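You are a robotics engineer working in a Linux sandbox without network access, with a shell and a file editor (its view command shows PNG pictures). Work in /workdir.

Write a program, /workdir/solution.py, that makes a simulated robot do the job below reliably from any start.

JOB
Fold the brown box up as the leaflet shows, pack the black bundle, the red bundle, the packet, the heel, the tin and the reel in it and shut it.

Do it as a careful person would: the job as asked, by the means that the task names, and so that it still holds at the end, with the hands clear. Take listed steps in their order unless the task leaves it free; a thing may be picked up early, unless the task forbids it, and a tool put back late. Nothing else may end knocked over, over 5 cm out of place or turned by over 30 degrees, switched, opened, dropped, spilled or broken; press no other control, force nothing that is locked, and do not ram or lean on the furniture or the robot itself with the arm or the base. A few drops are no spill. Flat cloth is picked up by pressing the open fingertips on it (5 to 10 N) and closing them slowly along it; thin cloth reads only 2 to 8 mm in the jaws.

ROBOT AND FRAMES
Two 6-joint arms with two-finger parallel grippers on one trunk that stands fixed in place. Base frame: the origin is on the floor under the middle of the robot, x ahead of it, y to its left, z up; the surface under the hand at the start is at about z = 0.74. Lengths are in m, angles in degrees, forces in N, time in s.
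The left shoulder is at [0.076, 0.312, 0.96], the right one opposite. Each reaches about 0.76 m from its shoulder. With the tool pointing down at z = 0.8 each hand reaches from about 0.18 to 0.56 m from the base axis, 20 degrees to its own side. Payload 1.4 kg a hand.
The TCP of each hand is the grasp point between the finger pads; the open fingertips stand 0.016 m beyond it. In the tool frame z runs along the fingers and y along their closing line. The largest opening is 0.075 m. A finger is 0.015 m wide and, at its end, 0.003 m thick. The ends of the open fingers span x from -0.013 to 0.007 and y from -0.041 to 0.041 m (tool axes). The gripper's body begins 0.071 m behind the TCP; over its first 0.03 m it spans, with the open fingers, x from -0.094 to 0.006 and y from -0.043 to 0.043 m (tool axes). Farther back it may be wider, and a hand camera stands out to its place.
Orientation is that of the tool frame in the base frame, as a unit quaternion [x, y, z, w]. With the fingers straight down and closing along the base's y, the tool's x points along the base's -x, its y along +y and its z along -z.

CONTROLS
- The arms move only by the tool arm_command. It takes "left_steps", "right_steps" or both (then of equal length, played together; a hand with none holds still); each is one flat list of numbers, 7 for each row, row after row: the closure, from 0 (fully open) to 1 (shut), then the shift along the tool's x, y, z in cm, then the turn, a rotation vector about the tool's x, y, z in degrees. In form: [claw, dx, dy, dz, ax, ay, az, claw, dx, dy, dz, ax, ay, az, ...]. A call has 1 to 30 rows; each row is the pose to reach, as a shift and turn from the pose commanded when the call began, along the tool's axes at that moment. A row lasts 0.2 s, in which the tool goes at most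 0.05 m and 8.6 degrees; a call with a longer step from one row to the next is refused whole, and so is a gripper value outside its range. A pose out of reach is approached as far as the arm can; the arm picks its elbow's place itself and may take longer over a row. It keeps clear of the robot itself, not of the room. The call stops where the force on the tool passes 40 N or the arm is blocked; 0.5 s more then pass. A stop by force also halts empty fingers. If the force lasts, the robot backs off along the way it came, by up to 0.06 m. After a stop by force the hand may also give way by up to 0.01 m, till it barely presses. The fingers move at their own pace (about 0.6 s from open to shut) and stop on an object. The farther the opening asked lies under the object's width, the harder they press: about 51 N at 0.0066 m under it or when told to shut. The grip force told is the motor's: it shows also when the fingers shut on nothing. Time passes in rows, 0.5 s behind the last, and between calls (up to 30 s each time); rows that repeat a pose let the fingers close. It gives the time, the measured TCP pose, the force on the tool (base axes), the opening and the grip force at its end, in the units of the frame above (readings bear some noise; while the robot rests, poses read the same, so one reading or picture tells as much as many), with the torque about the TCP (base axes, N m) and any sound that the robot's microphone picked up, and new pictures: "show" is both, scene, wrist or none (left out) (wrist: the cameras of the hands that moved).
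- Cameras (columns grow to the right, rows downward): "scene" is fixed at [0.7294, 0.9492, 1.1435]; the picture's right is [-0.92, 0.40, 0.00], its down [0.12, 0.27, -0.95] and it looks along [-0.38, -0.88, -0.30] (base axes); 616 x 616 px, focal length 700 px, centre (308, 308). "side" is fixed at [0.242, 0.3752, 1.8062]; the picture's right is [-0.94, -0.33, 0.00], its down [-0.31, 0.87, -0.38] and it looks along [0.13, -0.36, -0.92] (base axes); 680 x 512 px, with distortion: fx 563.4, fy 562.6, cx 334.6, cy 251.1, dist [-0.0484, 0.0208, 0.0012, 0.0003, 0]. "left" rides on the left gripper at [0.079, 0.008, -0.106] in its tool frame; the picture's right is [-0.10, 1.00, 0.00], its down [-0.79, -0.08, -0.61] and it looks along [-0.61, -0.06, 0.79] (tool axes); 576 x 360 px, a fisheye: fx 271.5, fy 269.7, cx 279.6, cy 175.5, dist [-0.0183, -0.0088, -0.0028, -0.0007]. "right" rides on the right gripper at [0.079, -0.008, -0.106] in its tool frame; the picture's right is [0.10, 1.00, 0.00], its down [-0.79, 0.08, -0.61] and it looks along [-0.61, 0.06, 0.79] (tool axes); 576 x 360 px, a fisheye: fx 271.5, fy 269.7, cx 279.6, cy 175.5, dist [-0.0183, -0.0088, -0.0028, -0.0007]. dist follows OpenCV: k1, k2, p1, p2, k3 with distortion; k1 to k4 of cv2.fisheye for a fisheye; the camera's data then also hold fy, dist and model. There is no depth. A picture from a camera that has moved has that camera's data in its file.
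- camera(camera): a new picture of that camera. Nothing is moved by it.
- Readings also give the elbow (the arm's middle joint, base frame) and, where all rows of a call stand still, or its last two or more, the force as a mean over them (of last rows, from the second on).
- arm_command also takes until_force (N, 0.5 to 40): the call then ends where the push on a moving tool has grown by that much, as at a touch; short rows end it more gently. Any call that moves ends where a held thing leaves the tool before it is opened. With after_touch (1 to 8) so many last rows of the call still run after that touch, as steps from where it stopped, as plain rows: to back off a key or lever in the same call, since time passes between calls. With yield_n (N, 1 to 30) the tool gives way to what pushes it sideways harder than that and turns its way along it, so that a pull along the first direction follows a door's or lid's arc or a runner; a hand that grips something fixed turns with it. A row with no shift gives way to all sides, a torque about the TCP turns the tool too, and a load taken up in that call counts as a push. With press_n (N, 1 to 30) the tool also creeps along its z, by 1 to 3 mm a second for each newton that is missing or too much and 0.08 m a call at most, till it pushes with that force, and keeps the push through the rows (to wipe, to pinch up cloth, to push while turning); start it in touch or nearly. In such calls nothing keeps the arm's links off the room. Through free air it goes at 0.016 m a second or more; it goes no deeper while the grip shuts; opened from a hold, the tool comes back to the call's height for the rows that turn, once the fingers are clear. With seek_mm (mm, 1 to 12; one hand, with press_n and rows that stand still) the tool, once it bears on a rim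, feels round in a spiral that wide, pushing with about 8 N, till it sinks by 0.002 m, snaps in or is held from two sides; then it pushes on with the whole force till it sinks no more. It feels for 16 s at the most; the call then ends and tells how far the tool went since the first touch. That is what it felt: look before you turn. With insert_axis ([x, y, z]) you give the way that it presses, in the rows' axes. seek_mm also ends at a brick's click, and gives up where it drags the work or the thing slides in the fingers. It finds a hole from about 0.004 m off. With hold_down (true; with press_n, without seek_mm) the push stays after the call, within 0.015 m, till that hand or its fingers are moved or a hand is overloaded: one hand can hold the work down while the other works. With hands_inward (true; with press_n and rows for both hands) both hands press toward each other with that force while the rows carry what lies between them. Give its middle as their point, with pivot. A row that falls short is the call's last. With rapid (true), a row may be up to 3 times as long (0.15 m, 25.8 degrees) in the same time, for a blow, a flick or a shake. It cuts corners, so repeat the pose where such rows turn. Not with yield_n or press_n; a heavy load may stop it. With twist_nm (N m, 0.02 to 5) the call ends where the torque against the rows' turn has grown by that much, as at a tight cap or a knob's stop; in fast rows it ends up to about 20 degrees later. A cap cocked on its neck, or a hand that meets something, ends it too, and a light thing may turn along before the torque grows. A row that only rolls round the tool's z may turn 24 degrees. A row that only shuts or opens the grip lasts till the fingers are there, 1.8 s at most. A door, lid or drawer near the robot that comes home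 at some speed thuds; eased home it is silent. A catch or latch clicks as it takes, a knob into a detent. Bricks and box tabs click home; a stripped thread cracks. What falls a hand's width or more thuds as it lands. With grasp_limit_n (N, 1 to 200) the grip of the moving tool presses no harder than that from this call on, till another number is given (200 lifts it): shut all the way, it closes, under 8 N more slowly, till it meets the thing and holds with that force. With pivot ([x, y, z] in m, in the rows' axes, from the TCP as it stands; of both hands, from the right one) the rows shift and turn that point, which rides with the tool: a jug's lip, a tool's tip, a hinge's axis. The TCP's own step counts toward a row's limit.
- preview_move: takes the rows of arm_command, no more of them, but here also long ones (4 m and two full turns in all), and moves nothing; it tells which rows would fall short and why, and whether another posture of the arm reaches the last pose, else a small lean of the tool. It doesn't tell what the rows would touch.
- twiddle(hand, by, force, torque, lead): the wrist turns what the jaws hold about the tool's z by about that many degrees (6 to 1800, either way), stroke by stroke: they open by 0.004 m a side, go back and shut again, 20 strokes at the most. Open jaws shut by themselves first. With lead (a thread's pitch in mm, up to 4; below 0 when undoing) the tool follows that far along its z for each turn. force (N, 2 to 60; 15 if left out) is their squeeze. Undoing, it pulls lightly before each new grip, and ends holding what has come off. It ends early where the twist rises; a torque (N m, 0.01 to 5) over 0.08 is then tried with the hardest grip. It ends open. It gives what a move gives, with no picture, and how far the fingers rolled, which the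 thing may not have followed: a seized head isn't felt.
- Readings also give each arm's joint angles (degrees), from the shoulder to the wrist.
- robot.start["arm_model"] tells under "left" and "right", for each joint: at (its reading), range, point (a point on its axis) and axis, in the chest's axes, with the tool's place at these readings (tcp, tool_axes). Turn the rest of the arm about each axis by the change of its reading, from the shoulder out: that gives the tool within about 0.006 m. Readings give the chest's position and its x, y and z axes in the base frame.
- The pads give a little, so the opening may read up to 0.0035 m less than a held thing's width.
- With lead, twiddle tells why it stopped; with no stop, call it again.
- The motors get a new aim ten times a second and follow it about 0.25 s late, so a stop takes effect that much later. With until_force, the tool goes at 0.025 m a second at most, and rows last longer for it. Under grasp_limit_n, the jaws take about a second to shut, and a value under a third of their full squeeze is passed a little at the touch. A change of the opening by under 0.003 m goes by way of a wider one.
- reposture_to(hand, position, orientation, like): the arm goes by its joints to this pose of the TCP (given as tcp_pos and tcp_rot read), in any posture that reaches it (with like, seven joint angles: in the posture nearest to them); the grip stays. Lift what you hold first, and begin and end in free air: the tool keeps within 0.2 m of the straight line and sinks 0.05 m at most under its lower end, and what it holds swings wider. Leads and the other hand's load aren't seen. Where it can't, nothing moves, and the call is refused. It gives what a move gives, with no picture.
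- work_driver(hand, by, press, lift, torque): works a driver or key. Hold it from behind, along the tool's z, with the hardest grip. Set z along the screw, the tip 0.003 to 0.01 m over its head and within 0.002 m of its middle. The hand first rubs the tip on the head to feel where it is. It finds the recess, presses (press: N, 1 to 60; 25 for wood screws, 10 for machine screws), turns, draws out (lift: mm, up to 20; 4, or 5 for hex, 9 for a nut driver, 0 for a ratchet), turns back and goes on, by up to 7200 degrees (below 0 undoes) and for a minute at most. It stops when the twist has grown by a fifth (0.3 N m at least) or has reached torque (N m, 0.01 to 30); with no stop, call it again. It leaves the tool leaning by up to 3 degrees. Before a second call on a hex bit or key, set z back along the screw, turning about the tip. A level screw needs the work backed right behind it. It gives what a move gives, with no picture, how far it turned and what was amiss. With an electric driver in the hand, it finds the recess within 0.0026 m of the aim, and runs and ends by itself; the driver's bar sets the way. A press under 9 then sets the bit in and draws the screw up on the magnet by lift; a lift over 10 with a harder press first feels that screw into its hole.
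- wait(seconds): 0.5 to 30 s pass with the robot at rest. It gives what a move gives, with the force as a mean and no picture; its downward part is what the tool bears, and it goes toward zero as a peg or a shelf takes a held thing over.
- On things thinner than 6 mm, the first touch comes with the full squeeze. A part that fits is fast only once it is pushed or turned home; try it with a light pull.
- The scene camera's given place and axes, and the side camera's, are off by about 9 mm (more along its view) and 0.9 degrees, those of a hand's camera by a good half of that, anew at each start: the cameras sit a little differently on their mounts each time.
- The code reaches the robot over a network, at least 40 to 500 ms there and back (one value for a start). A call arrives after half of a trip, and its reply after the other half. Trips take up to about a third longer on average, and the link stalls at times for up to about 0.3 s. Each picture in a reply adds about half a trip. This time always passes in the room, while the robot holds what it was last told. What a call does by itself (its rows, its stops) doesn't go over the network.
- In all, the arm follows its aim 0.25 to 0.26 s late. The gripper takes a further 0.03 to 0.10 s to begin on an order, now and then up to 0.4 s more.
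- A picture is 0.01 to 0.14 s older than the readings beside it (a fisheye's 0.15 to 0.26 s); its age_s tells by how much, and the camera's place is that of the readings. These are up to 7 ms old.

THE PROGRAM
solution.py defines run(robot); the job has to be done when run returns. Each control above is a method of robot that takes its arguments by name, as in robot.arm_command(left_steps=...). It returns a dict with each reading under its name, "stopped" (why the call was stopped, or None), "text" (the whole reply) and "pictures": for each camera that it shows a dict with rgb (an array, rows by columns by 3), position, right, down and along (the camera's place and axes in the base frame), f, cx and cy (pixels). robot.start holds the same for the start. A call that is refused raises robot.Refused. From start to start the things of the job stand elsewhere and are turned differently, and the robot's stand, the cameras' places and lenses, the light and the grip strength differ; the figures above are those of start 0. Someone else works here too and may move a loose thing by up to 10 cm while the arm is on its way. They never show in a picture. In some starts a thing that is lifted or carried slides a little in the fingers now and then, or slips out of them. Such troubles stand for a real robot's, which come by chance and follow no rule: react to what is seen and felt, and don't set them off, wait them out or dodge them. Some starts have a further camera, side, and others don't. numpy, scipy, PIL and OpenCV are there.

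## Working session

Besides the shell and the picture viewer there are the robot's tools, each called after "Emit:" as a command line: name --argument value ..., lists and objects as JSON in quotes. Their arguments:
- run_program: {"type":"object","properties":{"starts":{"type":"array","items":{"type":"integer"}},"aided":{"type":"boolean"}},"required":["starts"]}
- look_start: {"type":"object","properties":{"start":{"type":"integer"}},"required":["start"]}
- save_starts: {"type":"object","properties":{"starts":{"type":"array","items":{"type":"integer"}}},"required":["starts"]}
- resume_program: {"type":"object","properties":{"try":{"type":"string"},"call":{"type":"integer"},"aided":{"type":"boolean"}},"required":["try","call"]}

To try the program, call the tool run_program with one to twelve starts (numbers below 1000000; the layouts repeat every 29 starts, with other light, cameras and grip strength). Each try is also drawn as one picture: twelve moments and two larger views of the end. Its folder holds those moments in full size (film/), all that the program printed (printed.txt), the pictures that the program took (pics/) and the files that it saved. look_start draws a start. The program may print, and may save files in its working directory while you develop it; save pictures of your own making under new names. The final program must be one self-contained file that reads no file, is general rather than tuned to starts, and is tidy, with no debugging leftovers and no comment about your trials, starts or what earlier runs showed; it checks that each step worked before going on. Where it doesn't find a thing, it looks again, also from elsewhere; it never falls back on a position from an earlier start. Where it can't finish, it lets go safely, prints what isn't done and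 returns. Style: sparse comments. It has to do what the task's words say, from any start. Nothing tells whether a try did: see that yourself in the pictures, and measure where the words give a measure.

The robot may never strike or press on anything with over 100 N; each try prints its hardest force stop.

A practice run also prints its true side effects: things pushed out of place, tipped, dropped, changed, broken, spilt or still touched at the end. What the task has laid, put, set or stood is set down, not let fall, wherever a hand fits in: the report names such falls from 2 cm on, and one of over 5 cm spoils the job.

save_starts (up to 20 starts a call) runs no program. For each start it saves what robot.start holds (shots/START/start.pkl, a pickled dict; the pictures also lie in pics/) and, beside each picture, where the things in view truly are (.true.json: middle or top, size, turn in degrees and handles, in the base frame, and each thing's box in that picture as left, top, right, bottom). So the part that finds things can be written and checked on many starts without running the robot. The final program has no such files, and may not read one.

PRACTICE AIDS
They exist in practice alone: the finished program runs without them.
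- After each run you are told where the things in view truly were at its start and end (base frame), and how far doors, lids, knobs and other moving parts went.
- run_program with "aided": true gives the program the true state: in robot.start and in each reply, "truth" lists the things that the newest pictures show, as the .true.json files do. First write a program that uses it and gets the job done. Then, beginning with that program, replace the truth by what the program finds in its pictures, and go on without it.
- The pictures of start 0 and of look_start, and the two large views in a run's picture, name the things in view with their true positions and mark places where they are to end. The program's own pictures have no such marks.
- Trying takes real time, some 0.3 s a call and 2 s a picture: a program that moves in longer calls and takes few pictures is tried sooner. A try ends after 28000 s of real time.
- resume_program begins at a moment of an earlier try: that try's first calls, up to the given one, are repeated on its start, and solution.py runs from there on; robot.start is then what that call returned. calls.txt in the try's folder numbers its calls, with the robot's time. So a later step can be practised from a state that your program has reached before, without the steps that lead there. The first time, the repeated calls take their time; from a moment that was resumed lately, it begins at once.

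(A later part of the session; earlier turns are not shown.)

```bash
cd /workdir && wc -l src/*.py && cat src/a_geometry.py src/b_camera.py src/c_arms.py
```

```text
  126 src/a_geometry.py
  119 src/b_camera.py
  288 src/c_arms.py
   58 src/d_box.py
  226 src/e_track.py
  139 src/f_things.py
  194 src/g_moves.py
  340 src/h_fold.py
  318 src/i_pack.py
  234 src/j_job.py
 2042 total
"""Folds the flat card blank into a box, packs six things in it and shuts it.

Lengths are in mm, angles in degrees, forces in N. The box frame has its origin under the middle of the bottom,
x toward the lid and y to the left. Moves are written for the left hand and mirrored for the right one.
"""
import re
import time

import cv2
import numpy as np
from scipy.spatial.transform import Rotation

X, Y, Z = np.eye(3)
HANDS = ("left", "right")
OTHER = {"left": "right", "right": "left"}
SIDE = {"left": 1, "right": -1}
MIRROR = {"left": np.array([1, 1, 1]), "right": np.array([1, -1, 1])}
TABLE = 740.0
TIP = np.array([3.0, 0.0, 14.5])                        # shut fingertips in the tool frame


class Failed(Exception):
    pass


class Stopped(Failed):
    pass


# ---- geometry

def unit(v):
    v = np.asarray(v, float)
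    return v / (np.linalg.norm(v, axis=-1, keepdims=True) + 1e-12)


def turned(vector):
    return cv2.Rodrigues(np.radians(np.asarray(vector, float)))[0]


def rot(axis, deg):
    return turned(unit(axis) * deg)


def rotvec(R):
    return np.degrees(Rotation.from_matrix(R[:3, :3]).as_rotvec())


def pose(p=(0, 0, 0), R=np.eye(3)):
    T = np.eye(4)
    T[:3, :3], T[:3, 3] = R, p
    return T


def nudge(x):
    return pose(x[:3], turned(x[3:6]))


def about(point, axis, deg):
    R = rot(axis, deg)
    return pose(point - R @ point, R)


def on_table(x, y, yaw=0.0):
    return pose([x, y, TABLE], rot(Z, yaw))


def heading(v):
    return np.degrees(np.arctan2(v[1], v[0]))


def flat(T):
    return on_table(T[0, 3], T[1, 3], heading(T[:3, 0]))


def inv(T):
    return pose(-T[:3, :3].T @ T[:3, 3], T[:3, :3].T)


def apply(T, P):
    return np.asarray(P, float) @ T[:3, :3].T + T[:3, 3]


def blend(A, B, t):
    return pose(A[:3, 3] * (1 - t) + B[:3, 3] * t, A[:3, :3] @ turned(rotvec(inv(A) @ B) * t))


def apart(A, B):
    return np.linalg.norm(A[:3, 3] - B[:3, 3]), np.linalg.norm(rotvec(inv(A) @ B))


def wrap(a, period=360):
    return (a + period / 2) % period - period / 2


def between(keys, count):
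    """The rows after the first of a table, with `count` even steps from each row to the next."""
    keys = np.array(keys, float)
    return np.concatenate([np.linspace(a, b, count + 1)[1:] for a, b in zip(keys[:-1], keys[1:])])


def robust_step(residual, x, sigma, scale):
    """One Gauss-Newton step on Cauchy-weighted residuals with a zero-mean prior on x."""
    r = residual(x)
    J = np.array([(residual(x + e * 1e-3) - r) / 1e-3 for e in np.eye(len(x))]).T
    w = 1 / (scale ** 2 + r ** 2)
    return x - np.linalg.solve(J.T @ (J * w[:, None]) + np.diag(1 / sigma ** 2), J.T @ (w * r) + x / sigma ** 2)


def tool(tip, z, x, at=TIP):
    """The tool pose that has its point `at` on `tip`, its fingers along z and its flat side toward x."""
    z = unit(z)
    y = unit(np.cross(z, x))
    R = np.array([np.cross(y, z), y, z]).T
    return pose(np.asarray(tip, float) - R @ at, R)


def lean(forward=0.0, inward=0.0, toward=180.0):
    """Directions of the fingers, tipped away from the robot and toward the middle, and of their flat side."""
    return rot(X, -inward) @ rot(Y, -forward) @ -Z, rot(Z, toward) @ X


def leans(*keys):
    """A lean for each fold angle, from rows of: angle, forward, inward, toward."""
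    K = np.array(keys, float)
    return lambda a: lean(*(np.interp(a, K[:, 0], K[:, i]) for i in (1, 2, 3)))


# ---- hand cameras

class Picture:
    def __init__(self, data):
        self.rgb = data["rgb"]
        self.f = np.array([data["f"], data.get("fy", data["f"])])
        self.c = np.array([data["cx"], data["cy"]])
        self.k = np.asarray(data["dist"], float)
        axes = np.array([data["right"], data["down"], data["along"]]).T
        self.T = pose(np.asarray(data["position"]) * 1000, Rotation.from_matrix(axes).as_matrix())

    def project(self, P, T=None):
        v = apply(inv(self.T if T is None else T), P)
        r = np.linalg.norm(v[..., :2], axis=-1, keepdims=True) + 1e-9
        t = np.minimum(np.arctan2(r, v[..., 2:]), 1.45)
        return v[..., :2] / r * t * np.polyval([*self.k[::-1], 1], t * t) * self.f + self.c

    def rays(self, px):
        seen = (np.asarray(px, float) - self.c) / self.f
        t = d = np.linalg.norm(seen, axis=-1, keepdims=True) + 1e-9
        for _ in range(6):
            t = d / np.polyval([*self.k[::-1], 1], np.minimum(t, 1.45) ** 2)
        return np.concatenate([seen / d * np.sin(t), np.cos(t)], -1) @ self.T[:3, :3].T

    def on_level(self, px, z):
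        rays = self.rays(px)
        return self.T[:3, 3] + rays * (z - self.T[2, 3]) / np.minimum(rays[..., 2:], -0.02)

    def inside(self, px, rim=3):
        h, w = self.rgb.shape[:2]
        ok = (px[..., 0] > rim) & (px[..., 0] < w - 1 - rim) & (px[..., 1] > rim) & (px[..., 1] < h - 1 - rim)
        return ok & (np.linalg.norm((px - self.c) / self.f, axis=-1) < 1.03)

    def develop(self, white, mount):
        """Adds the white-balanced colour, the brightness, how card-like each pixel is and where the gripper isn't."""
        tint, self.light = colours(self.rgb)
        tint = (tint - white).astype(np.float32)
        self.hue, self.saturation = np.degrees(np.arctan2(tint[..., 1], tint[..., 0])), np.linalg.norm(tint, axis=-1)
        brown, stray = tint @ CARD / (CARD @ CARD), np.abs(tint @ unit(CARD[::-1] * [1, -1]))
        self.card = (ramp(brown, 0.2, 0.9) * ramp(brown, 2.1, 1.7) * ramp(stray, 0.13, 0.07)).astype(np.float32)
        hidden = np.zeros(self.light.shape, np.uint8)
        for s in (1, -1):
            for part in zip(FINGER_SHADOW[:-1], FINGER_SHADOW[1:]):
                P = [(x, s * (self.gap / 2 + y), z) for z, back, half in part for x, y in ((7, 0), (7, half), (back, 0))]
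                cv2.fillConvexPoly(hidden, cv2.convexHull(np.int32(self.project(P, mount))), 1)
        cv2.fillPoly(hidden, [np.int32(self.project(BODY_SHADOW, mount))], 1)
        rows, columns = np.indices(hidden.shape)
        self.free = (self.inside(np.stack([columns, rows], -1)) & (cv2.dilate(hidden, np.ones((7, 7))) == 0)
                     ).astype(np.float32)


CARD = np.array([0.175, -0.23])                         # tint: logs of red and of blue over green
FINGER_SHADOW = [(15, -3, 3), (0, -16, 5.5), (-20, -28, 10.5), (-50, -60, 23), (-62, -90, 25)]
BODY_SHADOW = [(7, y, -62) for y in range(-54, 55, 18)] + [(7, 54, -140), (7, 0, -140), (7, -54, -140)]


def ramp(v, zero, one):
    return np.clip((v - zero) / (one - zero), 0, 1)


def colours(rgb):
    logs = np.log(cv2.GaussianBlur(rgb.astype(np.float32), (0, 0), 0.6) + 3)
    return logs[..., ::2] - logs[..., 1:2], logs[..., 1]


def find_white(pictures):
    """A camera's colour cast: the tint that is common both as the light table and, shifted, as the card."""
    tint, light = (np.concatenate([part[:230:2, ::2].reshape(115 * part.shape[1] // 2, -1) for part in parts])
                   for parts in zip(*(colours(p.rgb) for p in pictures)))
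    bins = np.arange(-0.405, 0.41, 0.01)
    table, card = (cv2.GaussianBlur(np.histogram2d(*t.T, bins=bins)[0], (0, 0), 1.5)
                   for t in (tint[light[:, 0] > np.log(100)], tint[light[:, 0] > np.log(60)] - CARD))
    return bins[list(np.unravel_index(np.argmax(table * card), table.shape))] + 0.005


def sample(image, px):
    grid = px.reshape(len(px), -1, 2).astype(np.float32)
    return cv2.remap(image, grid, None, cv2.INTER_LINEAR).reshape(px.shape[:-1] + image.shape[2:])


def peak(score):
    """Sub-sample place and height of the maximum of each row."""
    rows = np.arange(len(score))
    k = np.clip(score.argmax(1), 1, score.shape[1] - 2)
    a, b, c = score[rows, k - 1], score[rows, k], score[rows, k + 1]
    return k + np.clip(0.5 * (a - c) / np.minimum(a - 2 * b + c, -1e-6), -1, 1), b


FINGER_OUTER = [(7, 40.6, 12), (7, 42.8, 0), (7, 44.9, -12), (7, 48.0, -20), (7, 60.6, -50)]
FINGER_INNER = [(5.5, 37.5, 14), (-3.1, 37.5, 14.1), (-8, 37.5, 9.5), (-17.4, 37.5, -1.6), (-30.5, 37.5, -22.5)]


def fit_mount(pictures, mount):
    """Where the hand camera sits on the tool, from the outline of the open fingers."""
    P, D, side = [], [], []
    for line, out in ((FINGER_OUTER, 1), (FINGER_INNER, -1)):
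        for a, b in zip(np.array(line[:-1], float), np.array(line[1:], float)):
            for t in np.arange(0, 1, 1.5 / np.linalg.norm(b - a)):
                for hand in HANDS:
                    P.append((a + t * (b - a)) * MIRROR[hand])
                    D.append(unit(b - a) * MIRROR[hand])
                    side.append(SIDE[hand] * out)
    P, D, side, pic = np.array(P), np.array(D), np.array(side), pictures[0]
    grey = np.mean([p.rgb.max(-1) for p in pictures], 0).astype(np.float32)
    coarse = np.log(cv2.GaussianBlur(grey, (0, 0), 0.6) + 20)
    x, sigma = np.zeros(6), np.array([5, 5, 5, 0.4, 0.4, 0.4])
    for reach in (30, 16, 8, 4, 3):
        px = pic.project(P, mount @ nudge(x))
        along = unit(pic.project(P + 0.1 * D, mount @ nudge(x)) - px)
        normal = np.c_[along[:, 1], -along[:, 0]] * side[:, None]
        steps = np.arange(-reach - 1, reach + 1.1, 0.5)
        line = sample(coarse if reach > 4 else grey, px[:, None] + normal[:, None] * steps[:, None])
        found = px + normal * (peak(line[:, 4:] - line[:, :-4])[0] / 2 - reach)[:, None]
        for _ in range(5):
            x = robust_step(lambda v: ((pic.project(P, mount @ nudge(v)) - found) * normal).sum(1), x, sigma,
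                            max(0.7, reach / 5))
    return mount @ nudge(x)


# ---- arms

JOINTS = [0, 1, 3, 4, 5, 6]
STICK = np.array([0.15, 1.2, 0.8, 0.82, 0.85, 0.9])     # joint friction as an angle
SAG = np.array([0.0, 0.3, 0.2, 0.0, 0.0, 0.0])
GAIN = np.radians([80, 80, 80, 10, 10, 10])             # joint stiffness, N m per degree
PLAY = np.array([-0.15, 0.0, 0.1, -0.4, -0.55, -0.85])  # backlash


class Arm:
    """Kinematics of one arm, and a fitted model of how the real tool differs from its readings."""
    SIGMA = np.r_[[2.5] * 6, [3.0] * 3, [0.7] * 3, [2.0] * 3, [0.6] * 6, [0.25] * 6]

    def __init__(self, model, chest):
        self.at = np.array(model["at"])[JOINTS]
        self.low, self.high = np.array(model["range"])[JOINTS].T
        self.low[2] = 18
        self.points = (np.array(model["point"])[JOINTS] + chest) * 1000
        self.axes = unit(np.array(model["axis"])[JOINTS])
        self.home = pose((np.array(model["tcp"]) + chest) * 1000,
                         Rotation.from_matrix(np.array(model["tool_axes"]).T).as_matrix())
        self.K = np.array([np.cross(np.eye(3), a) for a in self.axes])
        self.set_error(np.zeros(len(self.SIGMA)))

    def set_error(self, e):
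        self.error = e
        self.foot = pose(self.points[0]) @ nudge(e[6:12]) @ pose(-self.points[0])
        self.end = pose(e[12:15])

    def chain(self, q):
        a = np.radians(q - self.at)[:, None, None]
        turns = np.eye(3) + np.sin(a) * self.K + (1 - np.cos(a)) * (self.K @ self.K)
        R, p, points, axes = np.eye(3), np.zeros(3), np.empty((6, 3)), np.empty((6, 3))
        for i in range(6):
            points[i], axes[i] = R @ self.points[i] + p, R @ self.axes[i]
            R = R @ turns[i]
            p = points[i] - R @ self.points[i]
        return pose(p, R) @ self.home, points, axes

    def fk(self, q):
        return self.chain(q)[0]

    def jacobian(self, q):
        T, points, axes = self.chain(q)
        return T, np.vstack([np.cross(axes, T[:3, 3] - points).T, axes.T])

    def ik(self, T, q=None):
        if q is None:
            q = np.array([heading(T[:3, 3] - self.points[0]) * self.axes[0][2], 40, 80, 40, 90, 0])
        for _ in range(25):
            M, J = self.jacobian(q)
            miss = np.r_[T[:3, 3] - M[:3, 3], cv2.Rodrigues(T[:3, :3] @ M[:3, :3].T)[0].ravel() * 200]
            if np.abs(miss).max() < 0.02:
                return np.r_[q[:5], wrap(q[5])], True
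            J[3:] *= 200
            step = np.degrees(np.linalg.solve(J.T @ J + 10 * np.eye(6), J.T @ miss))
            q = q + step * min(1, 25 / np.abs(step).max())
            q[2] = max(q[2], 2)
        return q, False

    def slip(self, q, way):
        e = self.error
        return e[:6] + e[15:21] * (q - [40, 40, 80, 50, 90, 0]) / 50 + (PLAY + e[21:27]) * way

    def real(self, q, way):
        return self.foot @ self.fk(q + self.slip(q, way)) @ self.end

    def solve(self, T, q=None, way=0.0):
        """Motor angles that bring the real tool to T, and how many degrees they keep from the joints' ends."""
        joints, found = self.ik(inv(self.foot) @ T @ inv(self.end), q)
        q = joints - self.slip(joints - self.slip(joints, way), way)
        return q, min((q - self.low).min(), (self.high - q).min()) if found else -np.inf


class Step:
    """A waypoint: real tool pose, opening, force to lean with, and the most mm per row on the way there."""

    def __init__(self, T=None, gap=None, push=(0, 0, 0), pace=30.0, rows=1, swing=False):
        self.T, self.gap, self.push = T, gap, np.asarray(push, float)
        self.pace, self.rows, self.swing = pace, rows, swing


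class Hand:
    def __init__(self, name, start):
        self.name = name
        self.arm = Arm(start["arm_model"][name], np.array(start["chest position"]))
        self.read(start)
        self.settle()
        self.way, self.astray = np.zeros(6), False
        self.claw = float(np.clip(1 - self.gap / 75, 0, 1))
        self.mount = inv(self.told) @ Picture(start["pictures"][name]).T

    def read(self, reply):
        n = self.name
        self.told = pose(np.array(reply[n + "_tcp_pos"]) * 1000, Rotation.from_quat(reply[n + "_tcp_rot"]).as_matrix())
        self.q = np.array(reply[n + "_joint angles"])[JOINTS]
        self.force = np.array(reply[n + "_force"])
        self.gap = reply[n + "_finger_gap"] * 1000

    def settle(self):
        """Takes the measured pose as the commanded one, as the robot does after a stop."""
        self.sent, self.aim, self.at = self.told, self.q, self.q
        self.lead, self.push, self.moved = np.zeros(6), np.zeros(3), False

    def fell_short(self, at_the_end):
        """Estimates the pose that the robot has commanded in place of one out of reach."""
        self.sent, self.astray = self.told @ inv(self.arm.fk(self.aim)) @ self.sent if at_the_end else self.told, True
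        if at_the_end:
            self.aim = self.q

    @property
    def T(self):
        return self.arm.real(self.q, self.way)

    @property
    def goal(self):
        return self.arm.real(self.aim, self.way)

    @property
    def tip(self):
        return apply(self.T, TIP)

    def give(self, direction):
        """How many mm the tip yields for each newton along this direction."""
        lever = self.arm.jacobian(self.q)[1][:3].T @ direction
        return lever @ np.radians(lever / 1000 / GAIN)

    def flex(self, q):
        return self.arm.jacobian(q)[1][:3].T @ self.push / 1000 / GAIN

    def rows(self, step):
        """Commands for one waypoint, led by the joints' friction and by the force asked."""
        arm = self.arm
        if step.T is None and step.push.any() and not self.moved:
            self.aim = self.q
        self.moved = True
        A, push, first, out = self.goal, self.push, self.aim, []
        B = A if step.T is None else step.T
        self.claw = self.claw if step.gap is None else 1 - step.gap / 75
        far, turn = apart(A, B)
        count = max(step.rows, int(np.ceil(max(far / step.pace, turn / min(7.0, step.pace)))))
        if step.swing:
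            last, room = arm.solve(B, None, self.way)
            count = max(count, int(np.abs(last - first).max() / 8) + 1)
        for t in np.arange(1, count + 1) / count:
            q, room = (first + t * (last - first), room) if step.swing else arm.solve(blend(A, B, t), self.aim, self.way)
            if room < -6:
                raise Failed(f"the {self.name} arm cannot reach {B[:3, 3].round()}")
            way = np.clip(self.way + (q - self.aim) / 0.7, -1, 1)
            q = np.clip(q - arm.slip(q, way) + arm.slip(q, self.way), arm.low, arm.high)
            self.aim, self.way, self.push = q, way, push + t * (step.push - push)
            q = q + self.flex(q)
            moving = np.abs(q - self.at) > 0.15
            self.lead, self.at = np.where(moving, np.sign(q - self.at), self.lead), np.where(moving, q, self.at)
            command = np.clip(q + STICK * self.lead - SAG, arm.low + [0.5, 0.5, -3.5, 0.5, 0.5, 0.5], arm.high - 0.5)
            out.append((arm.fk(command), self.claw))
        return out


class Rig:
    def __init__(self, robot):
        self.robot = robot
        self.hands = {n: Hand(n, robot.start) for n in HANDS}
        self.clicks, self.still = 0, True

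    def call(self, control, **args):
        self.still = control == "camera"
        try:
            reply = getattr(self.robot, control)(**args)
        except self.robot.Refused as refusal:
            raise Failed(f"the robot refused a move: {refusal}")
        self.clicks += sum(line.count("click") for line in reply.get("text", "").split("\n") if "heard" in line)
        if "left_tcp_pos" in reply:
            for hand in self.hands.values():
                hand.read(reply)
        return reply

    def picture(self, name):
        if not self.still:
            time.sleep(0.25)
        hand = self.hands[name]
        picture = Picture(self.call("camera", camera=name)["pictures"][name])
        picture.hand, picture.q, picture.way, picture.gap = name, hand.q, hand.way, hand.gap
        return self.locate(picture)

    def locate(self, picture):
        """Places the camera of a picture by the arm's model."""
        hand = self.hands[picture.hand]
        T = hand.arm.real(picture.q, picture.way)
        picture.T, picture.tip = T @ hand.mount, apply(T, TIP)
        return picture

    def plan(self, plans):
        """Rows for lists of Steps, one list for each hand named, in step with each other."""
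        tracks = {n: [] for n in plans}
        for hand in map(self.hands.get, plans):
            hand.at, hand.moved = hand.q + hand.flex(hand.q), False
        for i in range(max(map(len, plans.values()))):
            for n, plan in plans.items():
                if i < len(plan):
                    tracks[n] += self.hands[n].rows(plan[i])
            longest = max(map(len, tracks.values()))
            for track in tracks.values():
                track += track[-1:] * (longest - len(track))
        return [dict(zip(tracks, row)) for row in zip(*tracks.values())]

    def move(self, squeeze=None, **plans):
        hands = [self.hands[n] for n in plans]
        before = [dict(vars(hand)) for hand in hands]
        try:
            rows = self.plan(plans)
        except Failed:
            for hand, state in zip(hands, before):
                vars(hand).update(state)
            raise
        self.play(rows, squeeze)
        for _ in range(3):
            before = [hand.q for hand in hands]
            if not any(np.abs(hand.q - hand.aim).max() > 4 and not hand.push.any() for hand in hands):
                break
            self.play(rows[-1:] * 2)
            if max(np.abs(hand.q - q).max() for hand, q in zip(hands, before)) < 1:
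                break

    def spread(self, rows):
        """The rows with more between them wherever a step would be too long."""
        last, out = {n: self.hands[n].sent for n in rows[0]}, []
        for row in rows:
            parts = 1 + int(max(max(far / 48, turn / 8.3) for n in row for far, turn in [apart(last[n], row[n][0])]))
            out += [{n: (blend(last[n], T, k / parts), claw) for n, (T, claw) in row.items()} for k in range(1, parts + 1)]
            last = {n: row[n][0] for n in row}
        return out

    def play(self, rows, squeeze=None):
        """Sends rows. A call that ends only because card came loose from the jaws is taken up where it ended."""
        rows, patience = self.spread(rows), 3
        while rows:
            held = {n: (hand.sent, hand.claw) for n, hand in self.hands.items()}
            reply = self.send(rows[:30], squeeze)
            stop = str(reply["stopped"] or "")
            if "left the tool" in stop and patience:
                for hand in self.hands.values():
                    hand.sent = hand.told
                done = min([int(row) for row in re.findall(r"row (\d+)", stop)] + [len(rows), 30]) - 1
                rows, patience = self.spread([held | row for row in rows[done:]]), patience - 1
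                continue
            if stop:
                self.halt(stop, rows[0])
            for name, why in re.findall(r"(left|right) hand out of reach(.*)", reply["text"]):
                self.hands[name].fell_short(len(rows) <= 30)
                if any(float(far) > 0.02 for far in re.findall(r"short by ([\d.]+) m", why)):
                    raise Stopped(f"the {name} arm fell short")
            rows = self.spread(rows[30:]) if rows[30:] else []

    def halt(self, why, moving=()):
        """A stop takes the load off both hands; one that was only holding the work presses again."""
        idle = {n: [Step(push=hand.push, rows=2)] for n, hand in self.hands.items() if n not in moving and hand.push.any()}
        for hand in self.hands.values():
            hand.settle()
        if idle and moving:
            self.move(**idle)
        raise Stopped(why)

    def wait(self, seconds):
        stop = self.call("wait", seconds=seconds)["stopped"]
        if stop:
            self.halt(stop)

    def resync(self, name):
        """Rows are relative, so a command that the robot has altered is given anew as an absolute pose."""
        hand = self.hands[name]
        if hand.astray or np.abs(hand.q - hand.aim).max() > 1.6:
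            self.call("reposture_to", hand=name, position=list(hand.sent[:3, 3] / 1000),
                      orientation=list(Rotation.from_matrix(hand.sent[:3, :3]).as_quat()), like=list(np.insert(hand.q, 2, 0)))
            hand.astray = False

    def send(self, rows, squeeze):
        args = {} if squeeze is None else {"grasp_limit_n": squeeze}
        for n in rows[0]:
            back = inv(self.hands[n].sent)
            args[n + "_steps"] = [float(v) for row in rows for D in [back @ row[n][0]]
                                  for v in (row[n][1], *D[:3, 3] / 10, *rotvec(D))]
        reply = self.call("arm_command", **args)
        for n in rows[0]:
            self.hands[n].sent = rows[-1][n][0]
        return reply
```

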